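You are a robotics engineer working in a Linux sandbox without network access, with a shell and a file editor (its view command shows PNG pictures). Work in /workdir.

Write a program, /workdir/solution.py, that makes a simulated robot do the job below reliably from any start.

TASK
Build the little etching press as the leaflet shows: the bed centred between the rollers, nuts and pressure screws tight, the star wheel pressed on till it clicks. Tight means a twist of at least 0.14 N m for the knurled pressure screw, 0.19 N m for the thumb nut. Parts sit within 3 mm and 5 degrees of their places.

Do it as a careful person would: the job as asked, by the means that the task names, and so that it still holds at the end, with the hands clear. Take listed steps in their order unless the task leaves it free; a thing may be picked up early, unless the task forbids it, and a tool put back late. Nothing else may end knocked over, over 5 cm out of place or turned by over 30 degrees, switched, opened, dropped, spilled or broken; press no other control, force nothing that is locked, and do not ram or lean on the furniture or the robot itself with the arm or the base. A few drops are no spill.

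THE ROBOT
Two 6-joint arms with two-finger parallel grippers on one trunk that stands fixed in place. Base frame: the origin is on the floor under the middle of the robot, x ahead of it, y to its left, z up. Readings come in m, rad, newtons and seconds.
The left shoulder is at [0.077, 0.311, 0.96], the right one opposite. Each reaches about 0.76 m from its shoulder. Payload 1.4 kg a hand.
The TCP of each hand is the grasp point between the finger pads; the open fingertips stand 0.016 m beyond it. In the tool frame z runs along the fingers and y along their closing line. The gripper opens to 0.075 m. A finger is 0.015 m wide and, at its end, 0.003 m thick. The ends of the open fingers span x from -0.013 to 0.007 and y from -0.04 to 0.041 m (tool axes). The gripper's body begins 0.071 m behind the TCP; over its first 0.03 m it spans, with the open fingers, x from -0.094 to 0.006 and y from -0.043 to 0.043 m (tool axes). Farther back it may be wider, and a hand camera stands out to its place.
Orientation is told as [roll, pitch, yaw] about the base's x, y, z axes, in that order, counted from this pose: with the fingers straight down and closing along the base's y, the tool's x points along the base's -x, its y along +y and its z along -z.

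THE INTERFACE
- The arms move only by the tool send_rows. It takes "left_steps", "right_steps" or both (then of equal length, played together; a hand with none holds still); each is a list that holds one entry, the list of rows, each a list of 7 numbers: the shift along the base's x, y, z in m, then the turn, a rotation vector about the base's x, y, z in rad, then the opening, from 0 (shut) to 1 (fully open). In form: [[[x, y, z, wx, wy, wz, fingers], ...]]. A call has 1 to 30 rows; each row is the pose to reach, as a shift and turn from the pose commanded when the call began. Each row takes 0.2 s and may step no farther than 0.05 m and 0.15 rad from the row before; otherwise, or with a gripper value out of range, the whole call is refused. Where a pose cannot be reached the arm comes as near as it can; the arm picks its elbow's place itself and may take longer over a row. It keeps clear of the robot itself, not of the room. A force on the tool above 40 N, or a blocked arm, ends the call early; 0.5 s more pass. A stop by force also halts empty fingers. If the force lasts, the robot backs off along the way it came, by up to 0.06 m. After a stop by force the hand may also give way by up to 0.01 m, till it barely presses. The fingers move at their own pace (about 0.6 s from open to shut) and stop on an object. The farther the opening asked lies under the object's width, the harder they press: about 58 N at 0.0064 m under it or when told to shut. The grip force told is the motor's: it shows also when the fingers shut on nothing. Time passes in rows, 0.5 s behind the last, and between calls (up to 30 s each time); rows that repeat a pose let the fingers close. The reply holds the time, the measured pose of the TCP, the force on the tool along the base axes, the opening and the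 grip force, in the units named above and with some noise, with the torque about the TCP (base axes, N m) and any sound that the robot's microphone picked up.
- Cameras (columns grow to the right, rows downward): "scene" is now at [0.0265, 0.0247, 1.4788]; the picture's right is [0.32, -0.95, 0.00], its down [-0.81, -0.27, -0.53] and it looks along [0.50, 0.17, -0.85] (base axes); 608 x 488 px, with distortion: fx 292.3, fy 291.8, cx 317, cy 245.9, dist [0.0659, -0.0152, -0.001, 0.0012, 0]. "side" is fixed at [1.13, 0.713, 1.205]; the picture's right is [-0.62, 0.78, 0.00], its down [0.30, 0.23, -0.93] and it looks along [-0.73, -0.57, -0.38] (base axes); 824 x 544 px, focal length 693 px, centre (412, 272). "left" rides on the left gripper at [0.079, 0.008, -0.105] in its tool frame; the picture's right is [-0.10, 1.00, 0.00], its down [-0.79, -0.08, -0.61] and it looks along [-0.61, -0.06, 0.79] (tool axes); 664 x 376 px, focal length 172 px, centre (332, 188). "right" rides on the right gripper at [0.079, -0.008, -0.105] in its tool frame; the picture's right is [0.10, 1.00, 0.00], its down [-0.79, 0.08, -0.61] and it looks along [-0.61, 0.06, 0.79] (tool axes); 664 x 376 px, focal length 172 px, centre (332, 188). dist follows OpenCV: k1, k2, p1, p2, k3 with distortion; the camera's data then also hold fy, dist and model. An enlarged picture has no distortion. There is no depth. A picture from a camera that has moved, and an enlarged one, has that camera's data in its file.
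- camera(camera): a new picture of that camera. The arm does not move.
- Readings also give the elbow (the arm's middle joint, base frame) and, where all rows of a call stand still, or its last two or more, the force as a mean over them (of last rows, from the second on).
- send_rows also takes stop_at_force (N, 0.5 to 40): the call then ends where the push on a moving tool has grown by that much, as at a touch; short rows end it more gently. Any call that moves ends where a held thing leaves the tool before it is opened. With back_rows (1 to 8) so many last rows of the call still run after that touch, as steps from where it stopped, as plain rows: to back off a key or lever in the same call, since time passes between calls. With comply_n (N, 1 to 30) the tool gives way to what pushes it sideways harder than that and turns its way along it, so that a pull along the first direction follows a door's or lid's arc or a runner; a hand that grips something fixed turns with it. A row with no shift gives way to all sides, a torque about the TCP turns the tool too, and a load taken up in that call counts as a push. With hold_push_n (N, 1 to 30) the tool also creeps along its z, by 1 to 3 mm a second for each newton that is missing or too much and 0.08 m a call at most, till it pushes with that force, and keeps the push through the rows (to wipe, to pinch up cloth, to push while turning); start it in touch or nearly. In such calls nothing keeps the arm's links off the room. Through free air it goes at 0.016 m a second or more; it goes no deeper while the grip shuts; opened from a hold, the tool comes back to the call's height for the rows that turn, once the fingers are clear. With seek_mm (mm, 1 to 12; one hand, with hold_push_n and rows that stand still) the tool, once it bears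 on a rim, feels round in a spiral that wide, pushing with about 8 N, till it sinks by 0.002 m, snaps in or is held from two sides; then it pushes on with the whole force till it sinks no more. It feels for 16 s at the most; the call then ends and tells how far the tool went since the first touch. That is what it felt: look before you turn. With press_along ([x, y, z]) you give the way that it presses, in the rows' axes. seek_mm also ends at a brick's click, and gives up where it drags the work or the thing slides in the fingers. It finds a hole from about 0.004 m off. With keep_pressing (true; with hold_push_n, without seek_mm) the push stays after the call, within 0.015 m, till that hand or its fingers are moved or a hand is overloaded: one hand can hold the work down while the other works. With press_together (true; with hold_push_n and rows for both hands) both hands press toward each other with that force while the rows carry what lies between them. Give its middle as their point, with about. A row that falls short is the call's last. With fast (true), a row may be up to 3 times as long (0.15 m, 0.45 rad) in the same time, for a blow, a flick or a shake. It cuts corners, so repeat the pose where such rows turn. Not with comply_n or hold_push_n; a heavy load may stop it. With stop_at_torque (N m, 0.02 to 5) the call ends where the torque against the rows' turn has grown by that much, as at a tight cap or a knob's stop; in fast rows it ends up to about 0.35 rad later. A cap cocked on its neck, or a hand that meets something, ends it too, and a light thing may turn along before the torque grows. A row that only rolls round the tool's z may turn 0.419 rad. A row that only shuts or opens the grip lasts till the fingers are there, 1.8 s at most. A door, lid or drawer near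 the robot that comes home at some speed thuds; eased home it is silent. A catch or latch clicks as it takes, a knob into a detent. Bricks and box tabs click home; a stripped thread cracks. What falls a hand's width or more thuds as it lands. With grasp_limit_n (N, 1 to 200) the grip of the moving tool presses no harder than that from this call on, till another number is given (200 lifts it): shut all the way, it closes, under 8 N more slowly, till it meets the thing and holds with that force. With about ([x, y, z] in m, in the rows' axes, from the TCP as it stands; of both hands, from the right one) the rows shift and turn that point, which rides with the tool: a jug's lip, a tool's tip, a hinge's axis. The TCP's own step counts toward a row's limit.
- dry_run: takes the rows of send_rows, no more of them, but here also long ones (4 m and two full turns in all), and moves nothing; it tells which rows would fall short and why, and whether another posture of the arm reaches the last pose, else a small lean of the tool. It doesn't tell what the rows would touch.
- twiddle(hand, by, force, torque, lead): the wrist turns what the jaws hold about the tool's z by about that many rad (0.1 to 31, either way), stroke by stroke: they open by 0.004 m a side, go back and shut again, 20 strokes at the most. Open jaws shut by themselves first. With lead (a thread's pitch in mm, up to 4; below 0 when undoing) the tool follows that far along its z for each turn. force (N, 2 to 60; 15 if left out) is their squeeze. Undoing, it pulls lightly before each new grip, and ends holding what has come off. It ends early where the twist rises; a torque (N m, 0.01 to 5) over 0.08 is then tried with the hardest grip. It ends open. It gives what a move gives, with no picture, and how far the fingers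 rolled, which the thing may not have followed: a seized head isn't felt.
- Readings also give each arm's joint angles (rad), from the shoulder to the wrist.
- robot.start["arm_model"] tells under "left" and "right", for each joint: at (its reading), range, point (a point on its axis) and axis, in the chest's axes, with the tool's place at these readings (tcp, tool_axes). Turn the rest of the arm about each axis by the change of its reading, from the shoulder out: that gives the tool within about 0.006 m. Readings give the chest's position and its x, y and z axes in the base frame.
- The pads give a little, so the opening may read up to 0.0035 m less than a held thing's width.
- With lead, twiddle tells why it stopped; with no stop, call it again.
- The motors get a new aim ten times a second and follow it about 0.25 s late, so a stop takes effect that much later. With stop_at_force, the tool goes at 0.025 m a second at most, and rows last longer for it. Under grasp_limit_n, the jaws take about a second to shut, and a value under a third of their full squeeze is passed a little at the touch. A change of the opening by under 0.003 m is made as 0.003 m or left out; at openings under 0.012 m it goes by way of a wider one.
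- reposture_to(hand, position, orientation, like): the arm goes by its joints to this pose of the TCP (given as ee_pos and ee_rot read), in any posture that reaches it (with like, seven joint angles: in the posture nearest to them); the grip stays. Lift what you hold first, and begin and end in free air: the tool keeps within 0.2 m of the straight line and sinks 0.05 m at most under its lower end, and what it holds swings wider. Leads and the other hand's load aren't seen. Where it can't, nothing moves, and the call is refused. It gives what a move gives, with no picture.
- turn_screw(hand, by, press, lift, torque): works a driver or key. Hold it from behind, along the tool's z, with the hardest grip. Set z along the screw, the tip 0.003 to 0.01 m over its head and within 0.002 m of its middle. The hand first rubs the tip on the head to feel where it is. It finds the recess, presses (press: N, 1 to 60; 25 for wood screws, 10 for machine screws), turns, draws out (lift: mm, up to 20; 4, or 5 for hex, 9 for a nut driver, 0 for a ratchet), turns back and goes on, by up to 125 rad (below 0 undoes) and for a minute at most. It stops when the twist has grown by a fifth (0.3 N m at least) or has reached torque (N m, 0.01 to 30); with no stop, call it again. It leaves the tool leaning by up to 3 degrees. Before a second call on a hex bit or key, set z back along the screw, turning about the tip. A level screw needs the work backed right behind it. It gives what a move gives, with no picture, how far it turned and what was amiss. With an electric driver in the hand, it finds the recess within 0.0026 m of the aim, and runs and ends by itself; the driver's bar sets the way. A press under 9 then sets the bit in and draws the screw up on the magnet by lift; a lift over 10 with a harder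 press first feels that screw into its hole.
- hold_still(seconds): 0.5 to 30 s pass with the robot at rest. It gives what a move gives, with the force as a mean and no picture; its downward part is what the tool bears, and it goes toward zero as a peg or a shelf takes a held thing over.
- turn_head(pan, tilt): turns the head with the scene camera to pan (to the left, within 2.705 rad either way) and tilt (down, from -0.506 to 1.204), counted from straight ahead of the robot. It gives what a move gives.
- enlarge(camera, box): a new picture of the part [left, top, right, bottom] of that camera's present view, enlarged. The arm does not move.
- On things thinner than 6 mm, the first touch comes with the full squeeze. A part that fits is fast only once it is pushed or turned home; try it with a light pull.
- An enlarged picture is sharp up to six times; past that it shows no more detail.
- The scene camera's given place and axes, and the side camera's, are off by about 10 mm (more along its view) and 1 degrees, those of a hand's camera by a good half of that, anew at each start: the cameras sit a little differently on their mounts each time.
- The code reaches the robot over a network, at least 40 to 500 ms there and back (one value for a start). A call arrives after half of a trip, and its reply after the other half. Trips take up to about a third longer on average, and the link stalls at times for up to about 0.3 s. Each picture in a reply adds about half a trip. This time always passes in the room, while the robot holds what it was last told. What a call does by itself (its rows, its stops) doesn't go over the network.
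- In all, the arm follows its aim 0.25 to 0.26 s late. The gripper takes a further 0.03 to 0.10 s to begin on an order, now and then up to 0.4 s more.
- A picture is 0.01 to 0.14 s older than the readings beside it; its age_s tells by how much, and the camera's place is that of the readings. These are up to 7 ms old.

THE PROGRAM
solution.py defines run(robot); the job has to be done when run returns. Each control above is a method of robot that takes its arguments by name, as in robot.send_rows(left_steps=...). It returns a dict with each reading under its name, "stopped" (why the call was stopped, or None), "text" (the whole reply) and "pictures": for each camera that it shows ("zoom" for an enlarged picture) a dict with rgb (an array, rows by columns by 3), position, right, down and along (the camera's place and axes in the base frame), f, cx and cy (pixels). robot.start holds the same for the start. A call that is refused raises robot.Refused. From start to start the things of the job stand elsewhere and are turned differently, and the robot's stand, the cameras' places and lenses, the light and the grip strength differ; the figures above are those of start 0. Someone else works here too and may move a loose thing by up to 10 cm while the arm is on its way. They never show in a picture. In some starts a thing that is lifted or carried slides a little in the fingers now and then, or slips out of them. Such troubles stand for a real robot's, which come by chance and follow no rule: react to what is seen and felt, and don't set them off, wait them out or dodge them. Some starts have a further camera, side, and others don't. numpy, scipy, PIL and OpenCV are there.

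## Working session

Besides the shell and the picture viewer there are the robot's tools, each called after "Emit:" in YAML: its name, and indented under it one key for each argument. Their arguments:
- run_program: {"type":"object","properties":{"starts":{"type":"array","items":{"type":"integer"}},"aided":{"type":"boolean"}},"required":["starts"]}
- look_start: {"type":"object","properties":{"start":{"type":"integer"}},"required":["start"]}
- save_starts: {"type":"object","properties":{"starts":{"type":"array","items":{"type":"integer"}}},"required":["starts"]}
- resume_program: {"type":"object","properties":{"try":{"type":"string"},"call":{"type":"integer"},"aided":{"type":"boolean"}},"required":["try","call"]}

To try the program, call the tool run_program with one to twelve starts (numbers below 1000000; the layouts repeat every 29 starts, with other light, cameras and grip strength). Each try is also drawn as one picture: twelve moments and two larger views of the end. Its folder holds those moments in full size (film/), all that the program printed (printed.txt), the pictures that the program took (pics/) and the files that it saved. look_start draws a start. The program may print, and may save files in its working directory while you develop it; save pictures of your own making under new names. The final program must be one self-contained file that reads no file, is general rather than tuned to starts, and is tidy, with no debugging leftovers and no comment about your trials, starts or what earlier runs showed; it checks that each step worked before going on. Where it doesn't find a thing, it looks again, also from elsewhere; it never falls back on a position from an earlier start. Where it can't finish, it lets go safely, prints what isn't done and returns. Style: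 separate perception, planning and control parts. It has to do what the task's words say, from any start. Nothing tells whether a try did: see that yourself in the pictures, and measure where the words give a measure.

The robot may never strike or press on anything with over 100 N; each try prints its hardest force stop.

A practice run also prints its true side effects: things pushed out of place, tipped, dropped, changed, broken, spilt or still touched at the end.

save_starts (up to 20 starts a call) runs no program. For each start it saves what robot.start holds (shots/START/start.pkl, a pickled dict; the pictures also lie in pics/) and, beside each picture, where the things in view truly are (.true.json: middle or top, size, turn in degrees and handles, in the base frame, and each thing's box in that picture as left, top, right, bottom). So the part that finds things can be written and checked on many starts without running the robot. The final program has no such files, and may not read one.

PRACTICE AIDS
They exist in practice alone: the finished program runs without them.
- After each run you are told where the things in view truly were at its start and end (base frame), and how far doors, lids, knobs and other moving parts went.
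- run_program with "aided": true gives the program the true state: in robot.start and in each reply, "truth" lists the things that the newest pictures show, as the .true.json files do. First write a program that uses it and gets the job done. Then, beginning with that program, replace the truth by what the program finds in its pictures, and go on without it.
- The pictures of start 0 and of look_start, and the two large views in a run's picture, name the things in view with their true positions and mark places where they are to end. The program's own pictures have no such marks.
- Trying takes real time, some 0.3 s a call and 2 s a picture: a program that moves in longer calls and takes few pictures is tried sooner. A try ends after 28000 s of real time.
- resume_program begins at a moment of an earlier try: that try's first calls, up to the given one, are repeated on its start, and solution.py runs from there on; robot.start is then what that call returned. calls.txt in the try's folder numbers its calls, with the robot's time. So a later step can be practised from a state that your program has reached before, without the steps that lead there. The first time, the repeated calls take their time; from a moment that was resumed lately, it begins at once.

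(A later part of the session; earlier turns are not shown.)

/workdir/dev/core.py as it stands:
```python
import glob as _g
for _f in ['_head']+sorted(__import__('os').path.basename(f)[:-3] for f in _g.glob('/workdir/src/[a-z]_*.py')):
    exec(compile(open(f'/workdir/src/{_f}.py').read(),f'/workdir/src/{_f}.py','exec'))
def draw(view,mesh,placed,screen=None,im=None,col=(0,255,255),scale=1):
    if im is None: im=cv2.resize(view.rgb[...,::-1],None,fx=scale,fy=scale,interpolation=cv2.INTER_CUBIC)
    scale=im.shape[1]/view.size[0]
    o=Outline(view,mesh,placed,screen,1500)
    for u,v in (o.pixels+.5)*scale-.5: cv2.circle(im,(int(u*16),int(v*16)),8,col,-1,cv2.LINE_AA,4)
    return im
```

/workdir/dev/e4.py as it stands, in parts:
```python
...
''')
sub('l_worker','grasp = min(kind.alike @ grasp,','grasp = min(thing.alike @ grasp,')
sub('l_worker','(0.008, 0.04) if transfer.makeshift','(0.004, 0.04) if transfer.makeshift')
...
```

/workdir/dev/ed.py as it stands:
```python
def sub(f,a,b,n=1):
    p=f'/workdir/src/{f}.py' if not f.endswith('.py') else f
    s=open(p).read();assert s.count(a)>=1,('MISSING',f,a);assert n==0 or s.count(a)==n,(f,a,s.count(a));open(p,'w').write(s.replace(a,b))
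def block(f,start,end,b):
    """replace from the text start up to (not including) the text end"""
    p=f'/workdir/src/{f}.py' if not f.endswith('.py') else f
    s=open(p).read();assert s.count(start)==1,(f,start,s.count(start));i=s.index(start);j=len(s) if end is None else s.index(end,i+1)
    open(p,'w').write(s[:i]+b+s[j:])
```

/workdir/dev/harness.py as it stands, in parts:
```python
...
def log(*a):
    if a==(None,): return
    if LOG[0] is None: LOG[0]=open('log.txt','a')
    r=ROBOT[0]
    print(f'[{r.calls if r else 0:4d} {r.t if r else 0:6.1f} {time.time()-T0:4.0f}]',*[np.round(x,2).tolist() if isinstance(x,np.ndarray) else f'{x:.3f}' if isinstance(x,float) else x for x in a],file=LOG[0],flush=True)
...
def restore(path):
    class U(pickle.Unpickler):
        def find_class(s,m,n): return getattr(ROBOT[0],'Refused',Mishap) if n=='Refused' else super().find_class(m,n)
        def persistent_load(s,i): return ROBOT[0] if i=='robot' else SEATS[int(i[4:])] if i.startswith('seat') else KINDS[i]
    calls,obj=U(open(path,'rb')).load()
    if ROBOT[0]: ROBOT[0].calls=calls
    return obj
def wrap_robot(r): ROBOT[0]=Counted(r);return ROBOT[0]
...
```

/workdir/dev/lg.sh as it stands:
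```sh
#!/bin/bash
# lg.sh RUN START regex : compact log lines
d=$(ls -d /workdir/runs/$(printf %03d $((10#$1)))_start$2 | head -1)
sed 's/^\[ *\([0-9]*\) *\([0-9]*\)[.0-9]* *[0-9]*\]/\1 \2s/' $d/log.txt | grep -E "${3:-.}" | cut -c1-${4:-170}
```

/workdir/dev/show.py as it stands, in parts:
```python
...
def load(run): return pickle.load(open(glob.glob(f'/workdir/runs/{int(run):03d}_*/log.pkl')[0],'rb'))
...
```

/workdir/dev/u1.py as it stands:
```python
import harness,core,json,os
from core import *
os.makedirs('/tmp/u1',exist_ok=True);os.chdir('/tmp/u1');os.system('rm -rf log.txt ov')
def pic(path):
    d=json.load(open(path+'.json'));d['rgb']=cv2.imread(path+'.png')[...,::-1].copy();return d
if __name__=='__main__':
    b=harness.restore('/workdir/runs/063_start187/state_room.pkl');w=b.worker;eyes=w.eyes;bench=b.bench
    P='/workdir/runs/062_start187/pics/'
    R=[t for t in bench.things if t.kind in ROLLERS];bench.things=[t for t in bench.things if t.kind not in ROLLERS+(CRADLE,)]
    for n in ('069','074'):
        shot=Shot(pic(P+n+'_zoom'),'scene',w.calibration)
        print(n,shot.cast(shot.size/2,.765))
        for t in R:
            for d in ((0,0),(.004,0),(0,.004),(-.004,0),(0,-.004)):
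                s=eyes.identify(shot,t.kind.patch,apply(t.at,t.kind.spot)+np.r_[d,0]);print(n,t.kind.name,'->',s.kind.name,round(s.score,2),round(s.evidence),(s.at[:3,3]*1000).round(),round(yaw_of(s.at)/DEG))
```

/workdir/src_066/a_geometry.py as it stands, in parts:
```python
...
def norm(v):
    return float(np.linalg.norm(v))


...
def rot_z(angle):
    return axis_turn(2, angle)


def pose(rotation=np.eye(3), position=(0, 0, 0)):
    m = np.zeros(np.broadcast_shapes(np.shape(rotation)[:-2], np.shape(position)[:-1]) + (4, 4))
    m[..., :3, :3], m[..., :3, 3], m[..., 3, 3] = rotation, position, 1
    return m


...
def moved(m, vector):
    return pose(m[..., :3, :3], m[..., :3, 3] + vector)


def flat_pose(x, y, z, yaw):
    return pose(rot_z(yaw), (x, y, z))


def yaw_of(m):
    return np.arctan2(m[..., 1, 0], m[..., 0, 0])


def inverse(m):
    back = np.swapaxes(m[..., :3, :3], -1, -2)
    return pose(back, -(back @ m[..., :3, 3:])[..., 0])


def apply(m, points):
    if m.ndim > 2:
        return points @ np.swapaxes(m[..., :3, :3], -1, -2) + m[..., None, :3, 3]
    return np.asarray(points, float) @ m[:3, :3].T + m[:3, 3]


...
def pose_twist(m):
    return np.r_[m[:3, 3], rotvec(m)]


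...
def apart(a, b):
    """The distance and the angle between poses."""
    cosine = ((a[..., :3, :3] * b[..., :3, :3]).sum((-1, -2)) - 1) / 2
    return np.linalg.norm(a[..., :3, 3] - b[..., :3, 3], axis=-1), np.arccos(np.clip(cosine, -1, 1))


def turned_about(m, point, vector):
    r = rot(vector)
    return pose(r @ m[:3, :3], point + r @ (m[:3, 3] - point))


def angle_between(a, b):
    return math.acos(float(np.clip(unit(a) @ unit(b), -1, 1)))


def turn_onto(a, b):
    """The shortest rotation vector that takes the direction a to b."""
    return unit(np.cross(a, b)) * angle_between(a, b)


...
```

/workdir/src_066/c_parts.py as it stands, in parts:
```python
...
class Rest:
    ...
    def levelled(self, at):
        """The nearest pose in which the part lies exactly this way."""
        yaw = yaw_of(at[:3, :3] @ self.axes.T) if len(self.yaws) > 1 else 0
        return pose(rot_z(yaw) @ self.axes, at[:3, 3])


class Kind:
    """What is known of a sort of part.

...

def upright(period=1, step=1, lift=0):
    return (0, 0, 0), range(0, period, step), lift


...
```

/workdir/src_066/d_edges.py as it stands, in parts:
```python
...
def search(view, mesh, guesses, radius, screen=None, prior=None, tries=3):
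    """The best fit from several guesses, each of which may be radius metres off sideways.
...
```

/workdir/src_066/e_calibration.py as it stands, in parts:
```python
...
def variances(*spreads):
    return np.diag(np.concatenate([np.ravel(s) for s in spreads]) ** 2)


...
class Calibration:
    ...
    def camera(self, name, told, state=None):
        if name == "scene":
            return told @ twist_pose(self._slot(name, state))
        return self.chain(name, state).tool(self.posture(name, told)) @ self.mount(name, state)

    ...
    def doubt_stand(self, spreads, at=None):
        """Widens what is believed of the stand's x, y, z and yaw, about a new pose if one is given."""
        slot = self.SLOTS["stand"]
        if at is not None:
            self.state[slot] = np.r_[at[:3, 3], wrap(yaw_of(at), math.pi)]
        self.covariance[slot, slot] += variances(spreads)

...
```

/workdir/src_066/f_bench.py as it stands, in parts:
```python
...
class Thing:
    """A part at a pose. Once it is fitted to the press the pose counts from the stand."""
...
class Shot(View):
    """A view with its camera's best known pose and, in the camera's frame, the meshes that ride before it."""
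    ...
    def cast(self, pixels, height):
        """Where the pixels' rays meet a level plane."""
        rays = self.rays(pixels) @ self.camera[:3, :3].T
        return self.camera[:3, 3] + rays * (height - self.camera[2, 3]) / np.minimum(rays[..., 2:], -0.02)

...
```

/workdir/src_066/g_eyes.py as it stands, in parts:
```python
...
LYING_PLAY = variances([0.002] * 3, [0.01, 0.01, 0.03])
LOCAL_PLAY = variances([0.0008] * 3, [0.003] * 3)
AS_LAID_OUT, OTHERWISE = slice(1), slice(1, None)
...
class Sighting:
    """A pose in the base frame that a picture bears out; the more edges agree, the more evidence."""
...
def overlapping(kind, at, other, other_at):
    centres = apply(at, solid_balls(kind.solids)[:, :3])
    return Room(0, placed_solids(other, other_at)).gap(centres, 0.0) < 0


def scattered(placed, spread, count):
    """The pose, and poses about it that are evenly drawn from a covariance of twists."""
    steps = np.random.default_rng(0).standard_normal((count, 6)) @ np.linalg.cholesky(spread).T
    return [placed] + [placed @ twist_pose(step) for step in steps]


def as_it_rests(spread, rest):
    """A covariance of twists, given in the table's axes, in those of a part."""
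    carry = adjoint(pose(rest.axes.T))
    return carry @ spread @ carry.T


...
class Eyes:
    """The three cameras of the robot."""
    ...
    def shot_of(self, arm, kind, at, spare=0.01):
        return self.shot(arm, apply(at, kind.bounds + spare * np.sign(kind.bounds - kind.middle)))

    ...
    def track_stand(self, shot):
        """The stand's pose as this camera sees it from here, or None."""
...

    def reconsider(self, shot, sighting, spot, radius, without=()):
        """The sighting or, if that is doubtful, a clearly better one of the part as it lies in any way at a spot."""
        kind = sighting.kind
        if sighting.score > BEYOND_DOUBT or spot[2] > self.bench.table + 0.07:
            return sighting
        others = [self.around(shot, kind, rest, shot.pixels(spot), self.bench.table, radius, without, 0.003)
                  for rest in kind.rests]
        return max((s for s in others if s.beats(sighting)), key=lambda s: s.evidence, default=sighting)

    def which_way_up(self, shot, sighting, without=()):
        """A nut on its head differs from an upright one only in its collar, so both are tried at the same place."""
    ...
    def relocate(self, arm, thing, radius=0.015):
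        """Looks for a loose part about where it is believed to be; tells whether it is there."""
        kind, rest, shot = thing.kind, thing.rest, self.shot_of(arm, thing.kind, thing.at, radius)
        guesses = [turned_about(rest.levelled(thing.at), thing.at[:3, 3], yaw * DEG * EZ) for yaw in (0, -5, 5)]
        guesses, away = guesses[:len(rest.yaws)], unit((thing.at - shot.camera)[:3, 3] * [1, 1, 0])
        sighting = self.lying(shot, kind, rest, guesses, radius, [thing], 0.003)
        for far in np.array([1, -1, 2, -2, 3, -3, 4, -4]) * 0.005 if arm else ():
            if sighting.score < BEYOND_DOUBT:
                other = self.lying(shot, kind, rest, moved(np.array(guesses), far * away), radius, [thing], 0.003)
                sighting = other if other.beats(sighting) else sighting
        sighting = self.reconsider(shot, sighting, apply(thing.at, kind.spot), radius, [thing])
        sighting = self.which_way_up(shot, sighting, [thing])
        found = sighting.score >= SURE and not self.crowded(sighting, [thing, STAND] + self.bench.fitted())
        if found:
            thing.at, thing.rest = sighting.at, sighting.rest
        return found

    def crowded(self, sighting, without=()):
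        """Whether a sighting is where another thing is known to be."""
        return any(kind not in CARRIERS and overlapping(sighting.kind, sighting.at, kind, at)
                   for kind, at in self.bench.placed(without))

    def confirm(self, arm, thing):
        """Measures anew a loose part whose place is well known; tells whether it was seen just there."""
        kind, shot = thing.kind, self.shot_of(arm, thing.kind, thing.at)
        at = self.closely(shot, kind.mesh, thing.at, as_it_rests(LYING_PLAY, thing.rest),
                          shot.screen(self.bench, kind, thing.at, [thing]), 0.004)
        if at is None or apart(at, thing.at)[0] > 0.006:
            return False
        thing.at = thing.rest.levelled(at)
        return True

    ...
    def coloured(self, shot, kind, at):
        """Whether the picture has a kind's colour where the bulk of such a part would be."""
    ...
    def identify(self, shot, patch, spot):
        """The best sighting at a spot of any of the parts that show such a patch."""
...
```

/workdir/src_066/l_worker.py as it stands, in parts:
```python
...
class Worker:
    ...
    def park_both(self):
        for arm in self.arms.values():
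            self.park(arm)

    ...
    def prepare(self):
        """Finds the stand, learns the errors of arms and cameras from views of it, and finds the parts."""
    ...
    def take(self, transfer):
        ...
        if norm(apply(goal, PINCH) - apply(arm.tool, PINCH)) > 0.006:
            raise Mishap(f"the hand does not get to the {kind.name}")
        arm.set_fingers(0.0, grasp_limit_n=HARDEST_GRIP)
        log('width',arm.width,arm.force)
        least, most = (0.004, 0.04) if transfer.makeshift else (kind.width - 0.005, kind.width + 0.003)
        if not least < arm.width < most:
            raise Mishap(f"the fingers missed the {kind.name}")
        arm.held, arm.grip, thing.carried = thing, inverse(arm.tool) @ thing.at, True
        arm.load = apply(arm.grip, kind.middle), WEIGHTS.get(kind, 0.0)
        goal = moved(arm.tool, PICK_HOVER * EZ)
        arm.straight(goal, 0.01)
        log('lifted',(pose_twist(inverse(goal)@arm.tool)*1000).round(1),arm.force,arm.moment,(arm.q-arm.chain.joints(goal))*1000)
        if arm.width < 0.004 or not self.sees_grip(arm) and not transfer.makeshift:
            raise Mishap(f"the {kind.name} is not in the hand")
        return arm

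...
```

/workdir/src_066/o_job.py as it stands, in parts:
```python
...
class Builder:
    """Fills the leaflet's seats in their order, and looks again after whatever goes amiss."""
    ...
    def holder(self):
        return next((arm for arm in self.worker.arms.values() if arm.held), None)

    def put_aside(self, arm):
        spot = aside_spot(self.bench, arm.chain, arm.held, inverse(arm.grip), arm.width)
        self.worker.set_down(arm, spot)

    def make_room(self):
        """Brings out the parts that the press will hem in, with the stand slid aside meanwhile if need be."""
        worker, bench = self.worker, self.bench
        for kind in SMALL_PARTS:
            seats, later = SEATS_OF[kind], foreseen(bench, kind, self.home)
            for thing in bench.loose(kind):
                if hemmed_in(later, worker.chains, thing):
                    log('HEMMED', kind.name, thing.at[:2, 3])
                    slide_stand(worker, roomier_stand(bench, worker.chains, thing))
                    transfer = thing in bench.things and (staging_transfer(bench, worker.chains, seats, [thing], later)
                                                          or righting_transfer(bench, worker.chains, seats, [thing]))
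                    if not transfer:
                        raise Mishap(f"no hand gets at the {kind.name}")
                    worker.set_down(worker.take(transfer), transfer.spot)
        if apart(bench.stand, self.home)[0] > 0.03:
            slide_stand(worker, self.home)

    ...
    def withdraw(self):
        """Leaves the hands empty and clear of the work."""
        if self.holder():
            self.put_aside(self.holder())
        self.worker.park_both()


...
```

```bash
cd /workdir/dev; cat > u2.py <<'E'
from u1 import *
import glob
b=harness.restore('/workdir/runs/067_start208/state_0.pkl');w=b.worker;eyes=w.eyes;bench=b.bench
P='/workdir/runs/066_start208/pics/'
ims=[]
for n in (426,446,454,457,497,511):
    im=cv2.imread(P+'%03d_zoom.png'%n);im=cv2.resize(im,(498,282));cv2.putText(im,str(n),(5,20),0,.7,(0,255,255),2);ims.append(im)
cv2.imwrite('/tmp/m.png',np.vstack([np.hstack(ims[:3]),np.hstack(ims[3:])]))
E
python u2.py
```

```text
(no output)
```

View /tmp/m.png

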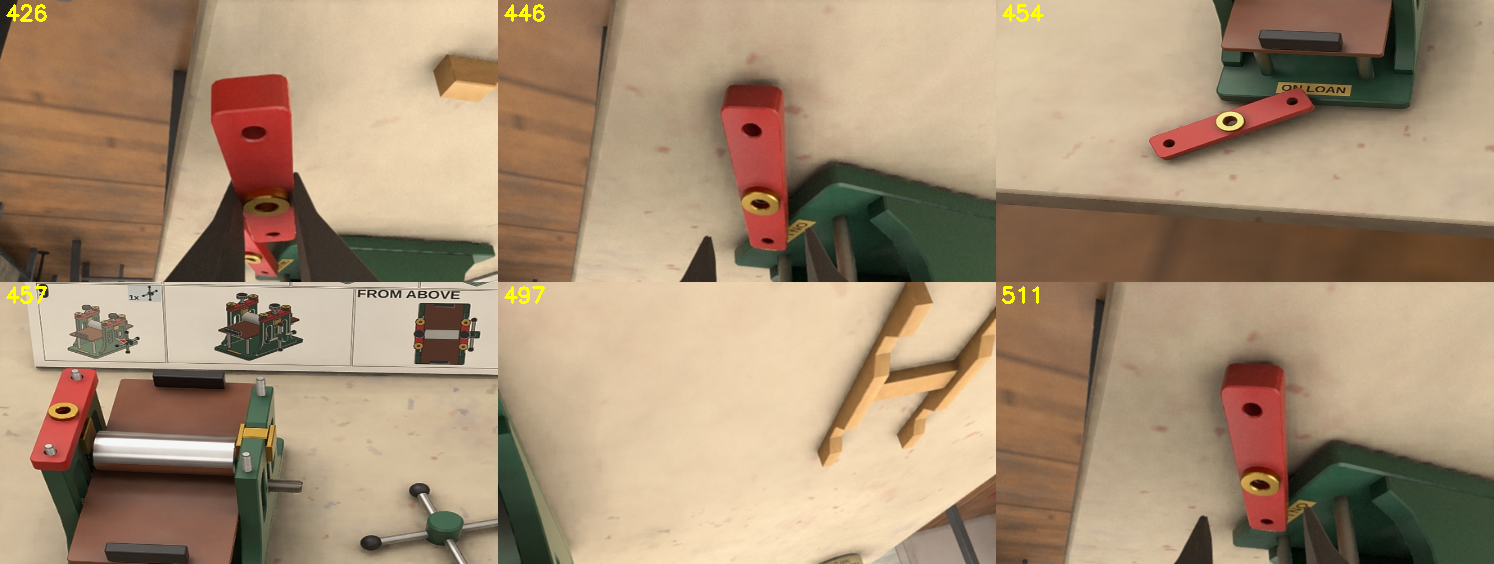

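```bash
cd /workdir/dev; cat > e1.py <<'E'
from ed import *
sub('g_eyes','''LOCAL_PLAY =''','''PROPPED_PLAY = variances([0.004] * 3, [0.08, 0.08, 0.04])
LOCAL_PLAY =''')
sub('g_eyes','''        if found:
            thing.at, thing.rest = sighting.at, sighting.rest
        return found
''','''        if found:
            thing.at, thing.rest = sighting.at, sighting.rest
        return found or arm is not None and self.propped(shot, thing, radius)

    def propped(self, shot, thing, radius):
        """Looks for a loose part that lies aslant, with one end on something; tells whether it is there."""
        kind, placed = thing.kind, inverse(shot.camera) @ thing.at
        spread, screen = as_it_rests(PROPPED_PLAY, thing.rest), shot.screen(self.bench, kind, thing.at, [thing])
        fit = search(shot, kind.mesh, scattered(placed, spread, 80), radius, screen,
                     lambda _: (placed, np.linalg.inv(4 * spread)), 8)
        at = shot.camera @ fit.placed
        log('propped', kind.name, fit.score, fit.count, (pose_twist(inverse(thing.at) @ at) * 1000).round(1))
        found = fit.score > SURE + 0.06 and thing.rest.aslant(at) and self.coloured(shot, kind, at)
        if found:
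            thing.at = at
        return found
''')
sub('g_eyes','''        thing.at = thing.rest.levelled(at)
        return True''','''        thing.at = at if thing.rest.aslant(thing.at) else thing.rest.levelled(at)
        return True''')
sub('c_parts','''        return pose(rot_z(yaw) @ self.axes, at[:3, 3])
''','''        return pose(rot_z(yaw) @ self.axes, at[:3, 3])

    def aslant(self, at):
        return angle_between(at[2, :3], self.axes[2]) > 3.5 * DEG
''')
sub('c_parts','''def upright(period=1''','''def pinched_flat(grip):
    """The pose in the tool's frame of a bridge whose bar was taken askew, once that has turned against the pads."""
    bar = grip[:3, 0]
    flat = turned_about(grip, NAIL, turn_onto(bar, bar * [1, 0, 1]))
    return moved(flat, -apply(flat, BRIDGE.middle)[1] * EY)


def upright(period=1''')
sub('l_worker','''        arm.load = apply(arm.grip, kind.middle)''','''        if kind is BRIDGE and transfer.makeshift and (thing.fallen or arm.width > kind.width - 0.0025):
            arm.grip = pinched_flat(arm.grip)
            log('FLAT', (pose_twist(inverse(thing.at) @ arm.tool @ arm.grip) * 1000).round(1))
        arm.load = apply(arm.grip, kind.middle)''')
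sub('o_job','''        worker, bench = self.worker, self.bench
        for kind in SMALL_PARTS:''','''        worker, bench = self.worker, self.bench
        self.empty_hands()
        for kind in SMALL_PARTS:''')
sub('o_job','''    def make_room(self):''','''    def empty_hands(self):
        if self.holder():
            self.put_aside(self.holder())

    def make_room(self):''')
sub('o_job','''        if self.holder():
            self.put_aside(self.holder())
        self.worker.park_both()''','''        self.empty_hands()
        self.worker.park_both()''')
E
python e1.py; cat > u2.py <<'E'
from u1 import *
import time
b=harness.restore('/workdir/runs/067_start208/state_0.pkl');w=b.worker;eyes=w.eyes;bench=b.bench
P='/workdir/runs/066_start208/pics/'
done=[LEAFLET[0][0],LEAFLET[1][0],LEAFLET[2][0],*LEAFLET[3],LEAFLET[4][0]]
bench.things=[t for t in bench.things if t.kind not in ROLLERS+(BED,BLOCK,BRIDGE)]+[Thing(s.kind,s.at,True) for s in done]
shot=Shot(pic(P+'454_zoom'),'scene',w.calibration)
s=eyes.identify(shot,BRIDGE.patch,shot.cast(shot.size/2*[.94,.88],.75));print(s.score,s.at[:3,3],yaw_of(s.at)/DEG)
import glob
ns=[int(os.path.basename(f)[:3]) for f in sorted(glob.glob(P+'*_zoom.json')) if norm(np.array(json.load(open(f))['position'])-[.325,.33,.842])<.02]
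for n in ns:
    t=Thing(BRIDGE,s.at,rest=s.rest);bench.things.append(t)
    shot=Shot(pic(P+'%03d_zoom'%n),'left',w.calibration);t0=time.time()
    print(n,eyes.propped(shot,t,.015),(t.at[:3,3]*1000).round(1),t.at[2,:3].round(3),time.time()-t0);bench.things.remove(t)
os.system('grep -E "propped|colour" log.txt')
E
python u2.py
```

```text
[   0    0.0    2] propped bridge 0.886 403 [-1.1, 3.4, 6.1, -183.7, 128.2, -55.2]
[   0    0.0    2] colour bridge 0.720 [176.0, 71.0, 62.0] [230.4, 208.32, 177.6]
[   0    0.0    2] propped bridge 0.854 409 [0.3, 1.9, 6.1, -188.3, 128.0, -50.8]
[   0    0.0    2] colour bridge 0.728 [171.0, 70.0, 61.0] [230.4, 208.32, 177.6]
[   0    0.0    3] propped bridge 0.886 425 [0.1, 1.8, 6.3, -186.3, 125.9, -50.6]
[   0    0.0    3] colour bridge 0.680 [182.0, 75.0, 64.0] [230.4, 208.32, 177.6]
[   0    0.0    4] propped bridge 0.841 410 [0.4, 2.0, 5.9, -186.0, 126.2, -51.0]
[   0    0.0    4] colour bridge 0.720 [203.0, 84.0, 74.0] [230.4, 208.32, 177.6]
0.5938808740496737 [0.39950336 0.1997057  0.74301586] 125.58454298971327
446 True [397.4 196.8 749.1] [-0.122 -0.186  0.975] 0.8494653701782227
511 True [397.7 198.9 749.2] [-0.122 -0.19   0.974] 0.7836287021636963
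575 True [398.  198.8 749.3] [-0.12  -0.188  0.975] 0.7479457855224609
638 True [397.7 198.9 748.9] [-0.12  -0.188  0.975] 0.8066577911376953
```

```bash
cd /workdir/dev; cat > e2.py <<'E'
from ed import *
sub('g_eyes','''        found = fit.score > SURE + 0.06 and thing.rest.aslant(at) and self.coloured(shot, kind, at)
        if found:
            thing.at = at
        return found
''','''        found, level = fit.score > BEYOND_DOUBT and self.coloured(shot, kind, at), thing.rest.levelled(at)
        if found:
            thing.at = moved(level, apply(at, kind.middle) - apply(level, kind.middle))
        return found
''')
sub('g_eyes','''        thing.at = at if thing.rest.aslant(thing.at) else thing.rest.levelled(at)
''','''        thing.at = thing.rest.levelled(at)
''')
sub('c_parts','''
    def aslant(self, at):
        return angle_between(at[2, :3], self.axes[2]) > 3.5 * DEG
''','')
E
python e2.py; cat > exp208.py <<'E'
import harness,core
from core import *
def main(robot):
    robot=harness.wrap_robot(robot);pics={}
    for n in ('scene','left','right'):
        r=robot.camera(camera=n);pics[n]=r['pictures'][n]
    robot.start=dict(robot.hold_still(seconds=.5),pictures=pics)
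    b=Builder(robot);w=b.worker
    b.done=[LEAFLET[0][0],LEAFLET[1][0],LEAFLET[2][0],*LEAFLET[3],LEAFLET[4][0]]
    b.bench.things=[Thing(s.kind,s.at,True) for s in b.done]
    def seeded():
        at=flat_pose(.544,.152,.74,2*DEG);w.calibration.doubt_stand([.02,.02,.03,.05],at)
        return w.eyes.track_stand(w.eyes.shot_of(None,STAND,at,.02)) is not None
    Eyes.find_stand=lambda s:seeded()
    w.prepare();w.search();b.home=b.bench.stand
    def init(s,r): s.__dict__.update(b.__dict__)
    core.Builder.__init__=init
    try: core.run(robot)
    except harness.Abort: pass
E
cat > ../solution.py <<'E'
import sys; sys.path.insert(0,'/workdir/dev')
import exp208
def run(robot): exp208.main(robot)
E
echo "released stop7" > flags.txt; sed -n '449,462p' ../runs/066_start208/calls.txt
```

```text
449 759.2 s enlarge
450 766.1 s send_rows
451 767.0 s send_rows
452 772.7 s send_rows
453 772.7 s enlarge
454 778.4 s send_rows
455 782.2 s send_rows
456 782.2 s enlarge
457 786.2 s send_rows
458 792.0 s send_rows
459 792.1 s enlarge
460 792.5 s enlarge
461 797.1 s send_rows
462 797.1 s enlarge
```

```bash
cd /workdir; grep -n "" runs/066_start208/calls.txt | awk '{ if ($4=="enlarge"||$4=="camera") c++; if (c>=424 && c<=430) print c,$0}' | head -30; ls runs/066_start208/pics | sed -n '1,12p'; tail -3 runs/066_start208/calls.txt
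```

```text
000_left.json
000_left.png
000_right.json
000_right.png
000_scene.json
000_scene.png
000_side.json
000_side.png
007_scene.json
007_scene.png
008_zoom.json
008_zoom.png
818 1803.7 s enlarge
819 1804.4 s enlarge
820 1810.4 s send_rows
```

```bash
cd /workdir; cat > solution.py <<'E'
import sys; sys.path.insert(0,'/workdir/dev')
import exp208, harness
def run(robot):
    if robot.start['time_s']>1: exp208.main(robot)
    else: harness.main(robot)
E
```

```text
(no output)
```

Emit:
resume_program:
  try: "066_start208"
  call: 820

```text
start 208: the program ran to its end; ended at 2712 s after 342 calls; force stops 0; side effects: none; picture: runs/068_start208/film.png
truly, at the start (base frame, m): press stand middle [0.544, 0.152, 0.825], turned -88.0 degrees; long drive roller middle [0.451, 0.441, 0.765], turned 15.0 degrees; short pressure roller middle [0.526, 0.459, 0.765], turned 176.0 degrees; press bed middle [0.542, 0.292, 0.751], turned -88.0 degrees; bearing block middle [0.378, -0.008, 0.754], turned 40.0 degrees; bridge middle [0.358, 0.377, 0.748], turned 18.0 degrees; bearing block middle [0.683, -0.038, 0.754], turned -37.0 degrees; bridge middle [0.686, 0.204, 0.748], turned 1.0 degrees; knurled pressure screw middle [0.713, -0.156, 0.768], turned -69.0 degrees; thumb nut middle [0.404, -0.098, 0.747], turned -101.0 degrees; thumb nut middle [0.559, -0.17, 0.747], turned -74.0 degrees; knurled pressure screw middle [0.734, -0.212, 0.768], turned -69.0 degrees; thumb nut middle [0.544, -0.257, 0.747], turned -67.0 degrees; thumb nut middle [0.601, -0.258, 0.747], turned -67.0 degrees; star wheel middle [0.55, -0.037, 0.754], turned -159.0 degrees; roller cradle middle [0.488, 0.456, 0.747], turned -85.0 degrees
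truly, at the end (base frame, m): press stand middle [0.544, 0.152, 0.825], turned -88.0 degrees; long drive roller middle [0.545, 0.141, 0.812], turned 2.0 degrees; short pressure roller middle [0.544, 0.151, 0.854], turned 1.0 degrees; press bed middle [0.544, 0.151, 0.841], turned -88.0 degrees; bearing block middle [0.542, 0.21, 0.874], turned 92.0 degrees; bridge middle [0.543, 0.211, 0.898], turned 91.0 degrees; bearing block middle [0.546, 0.093, 0.874], turned -89.0 degrees; bridge middle [0.405, 0.195, 0.756], turned 33.0 degrees; knurled pressure screw middle [0.713, -0.156, 0.768], turned -69.0 degrees; thumb nut middle [0.404, -0.098, 0.747], turned -101.0 degrees; thumb nut middle [0.559, -0.17, 0.747], turned -74.0 degrees; knurled pressure screw middle [0.734, -0.212, 0.768], turned -69.0 degrees; thumb nut middle [0.544, -0.257, 0.747], turned -67.0 degrees; thumb nut middle [0.601, -0.258, 0.747], turned -67.0 degrees; star wheel middle [0.55, -0.037, 0.754], turned -159.0 degrees; roller cradle middle [0.487, 0.456, 0.747], turned -85.0 degrees
trouble: no bridge is in sight
trouble: no bridge is in sight
trouble: no bridge is in sight
```

```bash
cd /workdir; dev/lg.sh 68 208 "bridge|MISHAP|ADDED|SNAP" | head -60; ls runs/068_start208/*.pkl
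```

```text
54 1872s ADDED star wheel [546.49, -36.82, 739.63] [0.0, 0.0, 0.0] 0.798
55 1872s ADDED thumb nut [398.85, -97.5, 741.07] [0.0, 0.0, 0.0] 0.891
56 1872s ADDED pressure screw [726.56, -210.7, 743.45] [0.0, 0.0, 0.0] 0.786
57 1872s ADDED pressure screw [705.66, -154.69, 743.58] [0.0, 0.0, 0.0] 0.783
58 1872s ADDED thumb nut [538.68, -255.94, 740.74] [0.0, 0.0, 0.0] 0.903
59 1872s ADDED thumb nut [553.24, -169.47, 741.04] [0.0, 0.0, 0.0] 0.871
60 1872s ADDED thumb nut [595.01, -256.97, 741.36] [0.0, 0.0, 0.0] 0.918
61 1872s lying 38 scene bridge r0 0.57 e34 f1491 [404.7, 198.2, 742.0] 125.6
61 1872s lying 39 scene bridge r0 0.56 e32 f1491 [404.4, 198.0, 742.2] 125.4
70 1907s lying 41 left bridge r0 0.66 e27 f376 [396.4, 192.8, 742.6] 117.0
71 1907s lying 42 left bridge r0 0.48 e15 f820 [394.9, 191.6, 738.6] 117.4
71 1907s lying 43 left bridge r0 0.50 e24 f820 [394.1, 191.0, 736.9] 117.2
71 1907s lying 44 left bridge r90 0.47 e10 f820 [395.1, 193.1, 756.8] 116.9
71 1907s lying 45 left bridge r179 0.55 e37 f820 [393.8, 191.0, 748.8] 117.5
71 1907s lying 46 left bridge r90 0.54 e10 f376 [396.6, 216.8, 754.6] -62.0
71 1907s lying 47 left bridge r179 0.74 e27 f376 [388.0, 211.8, 757.2] 117.4
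94 1982s lying 48 left bridge r0 0.69 e35 f294 [402.1, 209.9, 741.5] 133.3
94 1982s lying 49 left bridge r179 0.80 e46 f294 [405.2, 199.3, 756.9] 132.1
100 2002s lying 50 left bridge r0 0.66 e47 f323 [398.7, 194.7, 746.4] 121.4
100 2002s lying 51 left bridge r179 0.80 e58 f323 [398.1, 195.3, 762.8] 121.4
101 2002s lying 52 left bridge r0 0.60 e60 f596 [399.0, 194.2, 743.6] 121.5
101 2002s lying 53 left bridge r0 0.60 e61 f596 [398.9, 194.4, 744.3] 121.5
101 2002s lying 54 left bridge r179 0.67 e66 f596 [398.4, 194.9, 757.2] 121.5
104 2015s lying 55 right bridge r0 0.69 e38 f345 [401.8, 198.0, 743.5] 125.6
104 2015s lying 56 right bridge r90 0.54 e17 f345 [378.8, 180.6, 752.6] 124.7
104 2015s lying 57 right bridge r179 0.69 e34 f345 [399.5, 196.7, 760.3] 125.9
105 2015s SNAPSHOT 6 call 105
108 2022s in seat bridge scene 0.417 301 [-2.5, -0.9, -10.0, 6.7, -0.6, 47.0]
111 2028s in seat bridge left 0.392 576 [1.5, 6.1, -11.2, 9.1, 3.6, -0.3]
115 2041s in seat bridge right 0.326 486 [-0.8, -6.0, -11.8, 7.1, 2.3, 9.8]
124 2075s lying 61 left bridge r0 0.66 e27 f378 [396.9, 193.2, 742.7] 117.2
125 2075s lying 62 left bridge r0 0.47 e12 f821 [395.9, 192.1, 739.3] 117.6
125 2075s lying 63 left bridge r0 0.49 e18 f821 [395.3, 191.7, 738.1] 117.5
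125 2075s lying 64 left bridge r90 0.48 e18 f821 [393.5, 191.9, 753.3] 117.0
125 2075s lying 65 left bridge r179 0.56 e41 f821 [394.5, 191.3, 749.0] 117.5
125 2075s lying 66 left bridge r90 0.52 e9 f378 [397.1, 216.9, 754.1] -62.0
125 2075s lying 67 left bridge r179 0.75 e28 f378 [387.0, 214.6, 757.2] 117.6
140 2125s lying 68 left bridge r0 0.70 e15 f359 [398.5, 193.1, 740.0] 119.2
141 2125s lying 69 left bridge r0 0.58 e55 f950 [398.9, 194.1, 742.0] 118.7
141 2125s lying 70 left bridge r0 0.57 e54 f950 [398.9, 194.1, 742.1] 118.7
141 2125s lying 71 left bridge r90 0.53 e37 f950 [401.2, 193.8, 746.0] -61.7
141 2125s lying 72 left bridge r179 0.62 e56 f950 [398.9, 195.0, 755.6] 118.9
141 2125s lying 73 left bridge r90 0.48 e3 f359 [421.6, 217.6, 752.5] -60.3
141 2125s lying 74 left bridge r179 0.49 e3 f359 [407.8, 202.8, 757.7] 133.2
149 2153s lying 75 left bridge r0 0.78 e40 f296 [407.6, 205.2, 741.8] 132.8
149 2153s lying 76 left bridge r90 0.48 e3 f296 [396.3, 173.4, 753.2] 133.0
149 2153s lying 77 left bridge r179 0.78 e41 f296 [406.0, 199.4, 757.3] 132.4
155 2172s lying 78 left bridge r0 0.69 e63 f339 [399.5, 194.2, 744.4] 121.8
155 2172s lying 79 left bridge r179 0.81 e75 f339 [398.3, 194.8, 762.1] 121.8
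158 2184s lying 80 right bridge r0 0.63 e36 f316 [402.1, 198.0, 744.5] 126.5
158 2184s lying 81 right bridge r179 0.66 e34 f316 [399.5, 196.5, 761.0] 126.1
158 2184s MISHAP no bridge is in sight 
158 2184s SNAPSHOT mishap158 call 158
166 2194s lying 83 scene bridge r0 0.52 e20 f1492 [404.5, 198.0, 741.7] 125.8
166 2194s lying 84 scene bridge r0 0.52 e20 f1492 [404.5, 198.0, 741.7] 125.8
169 2194s in seat bridge scene 0.422 302 [-2.8, -0.8, -9.9, 7.6, -2.9, 44.8]
172 2204s in seat bridge left 0.389 589 [1.5, 5.8, -11.7, 4.2, 7.1, -1.1]
176 2217s in seat bridge right 0.324 479 [-1.3, -5.2, -14.0, 7.6, 5.0, -3.0]
185 2251s lying 89 left bridge r0 0.68 e29 f379 [396.7, 193.2, 742.7] 117.1
186 2251s lying 90 left bridge r0 0.49 e19 f822 [395.5, 192.3, 739.5] 117.5
runs/068_start208/state_6.pkl
runs/068_start208/state_mishap158.pkl
runs/068_start208/state_mishap220.pkl
runs/068_start208/state_mishap282.pkl
runs/068_start208/state_mishap342.pkl
```

```bash
cd /workdir/dev; cat > e3.py <<'E'
from ed import *
block('g_eyes','        return found or arm is not None and self.propped','    def confirm','''        return found

    def crowded(self, sighting, without=()):
        """Whether a sighting is where another thing is known to be; a bridge may have an end on the stand's base."""
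        on_base = moved(sighting.at, 0.012 * (sighting.kind is BRIDGE) * EZ)
        return any(overlapping(sighting.kind, on_base if kind is STAND else sighting.at, kind, at)
                   for kind, at in self.bench.placed(without) if kind not in CARRIERS)

''')
sub('g_eyes','''                  for rest in kind.rests]
        return max(''','''                  for rest in kind.rests]
        if kind is BRIDGE and max(s.score for s in others) < BEYOND_DOUBT + 0.1:
            others.append(self.propped(shot, sighting, spot, radius, without))
        return max(''')
sub('g_eyes','''    def reconsider(self''','''    def propped(self, shot, sighting, spot, radius, without=()):
        """A sighting of the part as it lies aslant at a spot, with one end on something, as the nearest level pose."""
        kind, rest = sighting.kind, sighting.rest
        near = moved(sighting.at, spot - apply(sighting.at, kind.spot))
        placed, spread = inverse(shot.camera) @ near, as_it_rests(PROPPED_PLAY, rest)
        fit = search(shot, kind.mesh, scattered(placed, spread, 80), radius,
                     shot.screen(self.bench, kind, near, without), lambda _: (placed, np.linalg.inv(4 * spread)), 8)
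        at = shot.camera @ fit.placed
        log('propped', shot.name, fit.score, fit.count, (at[:3, 3] * 1000).round(1), (pose_twist(inverse(near) @ at) * 1000).round(1))
        level = rest.levelled(at)
        sure = fit.score > BEYOND_DOUBT and apart(at, level)[1] > 4 * DEG and self.coloured(shot, kind, at)
        return Sighting(kind, rest, moved(level, apply(at, kind.spot) - apply(level, kind.spot)),
                        fit if sure else Fit(fit.placed))

    def reconsider(self''')
sub('g_eyes','PROPPED_PLAY = variances([0.004] * 3, [0.08, 0.08, 0.04])','PROPPED_PLAY = variances([0.004] * 3, [0.08] * 3)')
E
python e3.py; cat > u2.py <<'E'
from u1 import *
import time,glob
b=harness.restore('/workdir/runs/067_start208/state_0.pkl');w=b.worker;eyes=w.eyes;bench=b.bench
P='/workdir/runs/066_start208/pics/'
done=[LEAFLET[0][0],LEAFLET[1][0],LEAFLET[2][0],*LEAFLET[3],LEAFLET[4][0]]
bench.things=[t for t in bench.things if t.kind not in ROLLERS+(BED,BLOCK,BRIDGE)]+[Thing(s.kind,s.at,True) for s in done]
for n in (519,520,454):
    shot=Shot(pic(P+'%d_zoom'%n),'scene',w.calibration)
    s=eyes.identify(shot,BRIDGE.patch,np.array([.4,.2,.751]));print(s.score,s.at[:3,3],yaw_of(s.at)/DEG,eyes.crowded(s))
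ns=[int(os.path.basename(f)[:3]) for f in sorted(glob.glob(P+'*_zoom.json')) if norm(np.array(json.load(open(f))['position'])-[.325,.33,.842])<.02]
for n in ns:
    t=Thing(BRIDGE,s.at,rest=s.rest);bench.things.append(t)
    shot=Shot(pic(P+'%03d_zoom'%n),'left',w.calibration);t0=time.time()
    eyes.shot_of=lambda *a:shot
    print(n,eyes.relocate(w.arms['left'],t),(t.at[:3,3]*1000).round(1),yaw_of(t.at)/DEG,t.rest.turn,time.time()-t0);bench.things.remove(t)
os.system('grep -E "propped|colour" log.txt')
E
python u2.py
```

```text
[   0    0.0    1] propped scene 0.829 347 [398.6, 198.2, 747.6] [-0.7, 2.2, 5.6, -156.5, 72.8, -31.1]
[   0    0.0    1] colour bridge 0.800 [195.0, 91.0, 84.0] [204.48, 187.2, 156.48]
[   0    0.0    3] propped scene 0.836 349 [398.4, 198.0, 748.2] [-0.7, 2.5, 6.2, -155.7, 76.0, -34.2]
[   0    0.0    3] colour bridge 0.800 [195.0, 91.0, 84.0] [204.48, 187.2, 156.48]
[   0    0.0    5] propped scene 0.837 346 [398.1, 197.8, 748.7] [-0.7, 2.8, 6.7, -155.4, 79.5, -35.5]
[   0    0.0    5] colour bridge 0.808 [196.0, 91.0, 84.0] [204.48, 187.2, 156.48]
[   0    0.0    7] propped left 0.885 403 [397.3, 196.8, 749.2] [-1.1, -0.3, 0.6, -189.0, 119.9, 30.0]
[   0    0.0    7] colour bridge 0.720 [176.0, 71.0, 63.0] [230.4, 208.32, 177.6]
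[   0    0.0    9] propped left 0.851 412 [397.7, 198.9, 749.2] [0.5, -1.6, 0.6, -193.7, 120.3, 28.3]
[   0    0.0    9] colour bridge 0.728 [171.0, 70.0, 61.0] [230.4, 208.32, 177.6]
[   0    0.0   11] propped left 0.885 425 [397.9, 198.8, 749.3] [0.3, -1.8, 0.7, -191.0, 118.0, 32.5]
[   0    0.0   11] colour bridge 0.680 [182.0, 75.0, 64.0] [230.4, 208.32, 177.6]
[   0    0.0   14] propped left 0.841 410 [397.7, 198.9, 748.9] [0.5, -1.6, 0.3, -191.0, 118.5, 29.4]
[   0    0.0   14] colour bridge 0.720 [203.0, 84.0, 74.0] [230.4, 208.32, 177.6]
0.8290921273178418 [0.39710919 0.1979484  0.74749342] 123.4543567650295 False
0.8364702774545991 [0.39683334 0.19779664 0.74801884] 123.33546208535088 False
0.8374720970501996 [0.39657501 0.19762907 0.74855126] 123.24400463527803 False
446 True [395.3 196.9 748.9] 121.74508989070686 [0. 0. 0.] 2.4689791202545166
511 True [395.7 198.9 748.9] 121.97269426704078 [0. 0. 0.] 1.9639911651611328
575 True [395.9 198.8 749. ] 122.01607812058667 [0. 0. 0.] 2.1616828441619873
638 True [395.6 198.9 748.7] 121.98414092850547 [0. 0. 0.] 2.2248291969299316
```

Emit:
resume_program:
  try: "066_start208"
  call: 820

```text
start 208: the program ran to its end; ended at 1936 s after 102 calls; force stops 0; side effects: none; picture: runs/069_start208/film.png
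truly, at the start (base frame, m): press stand middle [0.544, 0.152, 0.825], turned -88.0 degrees; long drive roller middle [0.451, 0.441, 0.765], turned 15.0 degrees; short pressure roller middle [0.526, 0.459, 0.765], turned 176.0 degrees; press bed middle [0.542, 0.292, 0.751], turned -88.0 degrees; bearing block middle [0.378, -0.008, 0.754], turned 40.0 degrees; bridge middle [0.358, 0.377, 0.748], turned 18.0 degrees; bearing block middle [0.683, -0.038, 0.754], turned -37.0 degrees; bridge middle [0.686, 0.204, 0.748], turned 1.0 degrees; knurled pressure screw middle [0.713, -0.156, 0.768], turned -69.0 degrees; thumb nut middle [0.404, -0.098, 0.747], turned -101.0 degrees; thumb nut middle [0.559, -0.17, 0.747], turned -74.0 degrees; knurled pressure screw middle [0.734, -0.212, 0.768], turned -69.0 degrees; thumb nut middle [0.544, -0.257, 0.747], turned -67.0 degrees; thumb nut middle [0.601, -0.258, 0.747], turned -67.0 degrees; star wheel middle [0.55, -0.037, 0.754], turned -159.0 degrees; roller cradle middle [0.488, 0.456, 0.747], turned -85.0 degrees
truly, at the end (base frame, m): press stand middle [0.544, 0.152, 0.825], turned -88.0 degrees; long drive roller middle [0.545, 0.141, 0.812], turned 2.0 degrees; short pressure roller middle [0.544, 0.151, 0.854], turned 2.0 degrees; press bed middle [0.547, 0.151, 0.841], turned -88.0 degrees; bearing block middle [0.542, 0.211, 0.874], turned 92.0 degrees; bridge middle [0.543, 0.211, 0.898], turned 91.0 degrees; bearing block middle [0.545, 0.093, 0.874], turned -88.0 degrees; bridge middle [0.545, 0.093, 0.898], turned 91.0 degrees; knurled pressure screw middle [0.713, -0.156, 0.768], turned -69.0 degrees; thumb nut middle [0.404, -0.098, 0.747], turned -101.0 degrees; thumb nut middle [0.559, -0.17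, 0.747], turned -74.0 degrees; knurled pressure screw middle [0.734, -0.212, 0.768], turned -69.0 degrees; thumb nut middle [0.544, -0.257, 0.747], turned -67.0 degrees; thumb nut middle [0.601, -0.258, 0.747], turned -67.0 degrees; star wheel middle [0.55, -0.037, 0.754], turned -159.0 degrees; leaflet middle [0.862, 0.104, 0.873], turned -86.0 degrees
```

```bash
cd /workdir; dev/lg.sh 69 208 "bridge|MISHAP|SNAP|propped|width|take|FLAT" | tail -40
```

```text
64 1885s lying 50 left bridge r0 0.46 e4 f501 [394.3, 206.3, 754.7] 121.6
64 1885s lying 51 left bridge r0 0.45 e0 f501 [400.2, 191.7, 738.5] 120.0
64 1885s lying 52 left bridge r179 0.54 e19 f501 [399.7, 193.3, 753.8] 120.4
64 1885s propped left 0.865 411 [402.0, 195.5, 749.2] [-0.5, 0.6, 2.7, -211.3, 128.1, 31.5]
64 1885s colour bridge 0.720 [189.0, 82.0, 74.0] [218.88, 197.76, 168.0]
65 1889s take 0.022 [0.4, -0.8, 0.7, 3.5, -2.5, -4.1] [0.0, 0.4, 0.2]
66 1889s close 53 left bridge 0.46 n451 f627 None
67 1889s lying 54 left bridge r0 0.39 e-20 f535 [398.2, 195.7, 742.2] 120.0
67 1889s lying 55 left bridge r0 0.44 e-4 f535 [398.8, 194.4, 741.2] 119.9
67 1889s lying 56 left bridge r0 0.39 e-22 f535 [397.2, 198.8, 746.2] 121.0
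67 1889s lying 57 left bridge r0 0.44 e-4 f535 [402.7, 190.5, 747.5] 119.8
67 1889s lying 58 left bridge r0 0.47 e8 f535 [396.3, 203.5, 750.2] 121.6
67 1889s lying 59 left bridge r0 0.42 e-11 f535 [405.0, 185.5, 745.0] 120.9
67 1889s lying 60 left bridge r0 0.47 e8 f535 [395.7, 204.5, 750.8] 121.5
67 1889s lying 61 left bridge r0 0.43 e-7 f535 [406.0, 181.8, 740.8] 119.7
67 1889s lying 62 left bridge r0 0.45 e2 f535 [394.5, 206.4, 753.5] 121.5
67 1889s propped left 0.845 417 [401.7, 196.0, 749.3] [-0.5, -2.0, 0.4, -211.0, 124.6, 39.3]
67 1889s colour bridge 0.688 [161.0, 74.0, 66.0] [218.88, 197.76, 168.0]
72 1899s take 0.000 [0.1, 0.9, -0.1, -2.1, 1.4, -14.4] [-0.8, 0.2, -0.2]
73 1899s close 63 left bridge 0.42 n438 f701 None
74 1899s lying 64 left bridge r0 0.46 e5 f590 [396.8, 201.2, 743.8] 119.3
74 1899s lying 65 left bridge r0 0.40 e-20 f590 [397.5, 198.8, 741.2] 119.1
74 1899s lying 66 left bridge r0 0.39 e-23 f590 [398.7, 197.3, 742.6] 120.0
74 1899s lying 67 left bridge r0 0.38 e-23 f590 [406.9, 184.0, 746.7] 120.9
74 1899s lying 68 left bridge r0 0.42 e-11 f590 [394.7, 207.0, 747.5] 118.3
74 1899s lying 69 left bridge r0 0.39 e-19 f590 [409.5, 178.6, 743.7] 120.0
74 1899s lying 70 left bridge r0 0.43 e-9 f590 [393.7, 209.6, 751.5] 122.0
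74 1899s lying 71 left bridge r0 0.40 e-15 f590 [407.9, 180.4, 741.6] 119.6
74 1899s lying 72 left bridge r0 0.46 e3 f590 [393.2, 210.5, 753.0] 121.9
74 1899s propped left 0.832 454 [402.5, 197.1, 749.5] [-0.5, -3.1, 0.4, -217.0, 125.1, 55.0]
74 1899s colour bridge 0.440 [116.0, 63.0, 56.0] [218.88, 197.76, 168.0]
74 1899s take 0.000 [-0.2, -0.2, 0.4, 1.3, 1.4, -9.6] [-0.8, 0.2, -0.2]
75 1903s width 0.021 [-1.0, -0.6, -0.4]
77 1905s close 73 left bridge 0.85 n449 f693 [-3.0, 0.3, 0.8, 28.1, 174.7, 6.3]
80 1910s close 75 left bridge 0.87 n315 f484 [0.6, 0.1, 0.2, 18.8, -6.3, 6.0]
87 1918s close 77 left bridge 0.87 n335 f508 [0.1, 0.1, 0.1, 14.9, 1.6, 3.9]
93 1925s close 79 left bridge 0.86 n327 f498 [-0.2, 0.3, -0.1, 20.1, 0.6, 3.2]
102 1935s close 82 left bridge 0.86 n359 f541 [-0.4, 0.3, -0.1, 6.9, -4.3, 3.6]
102 1935s DONE bridge [0.0, -59.0]
102 1935s SNAPSHOT 7 call 102
```

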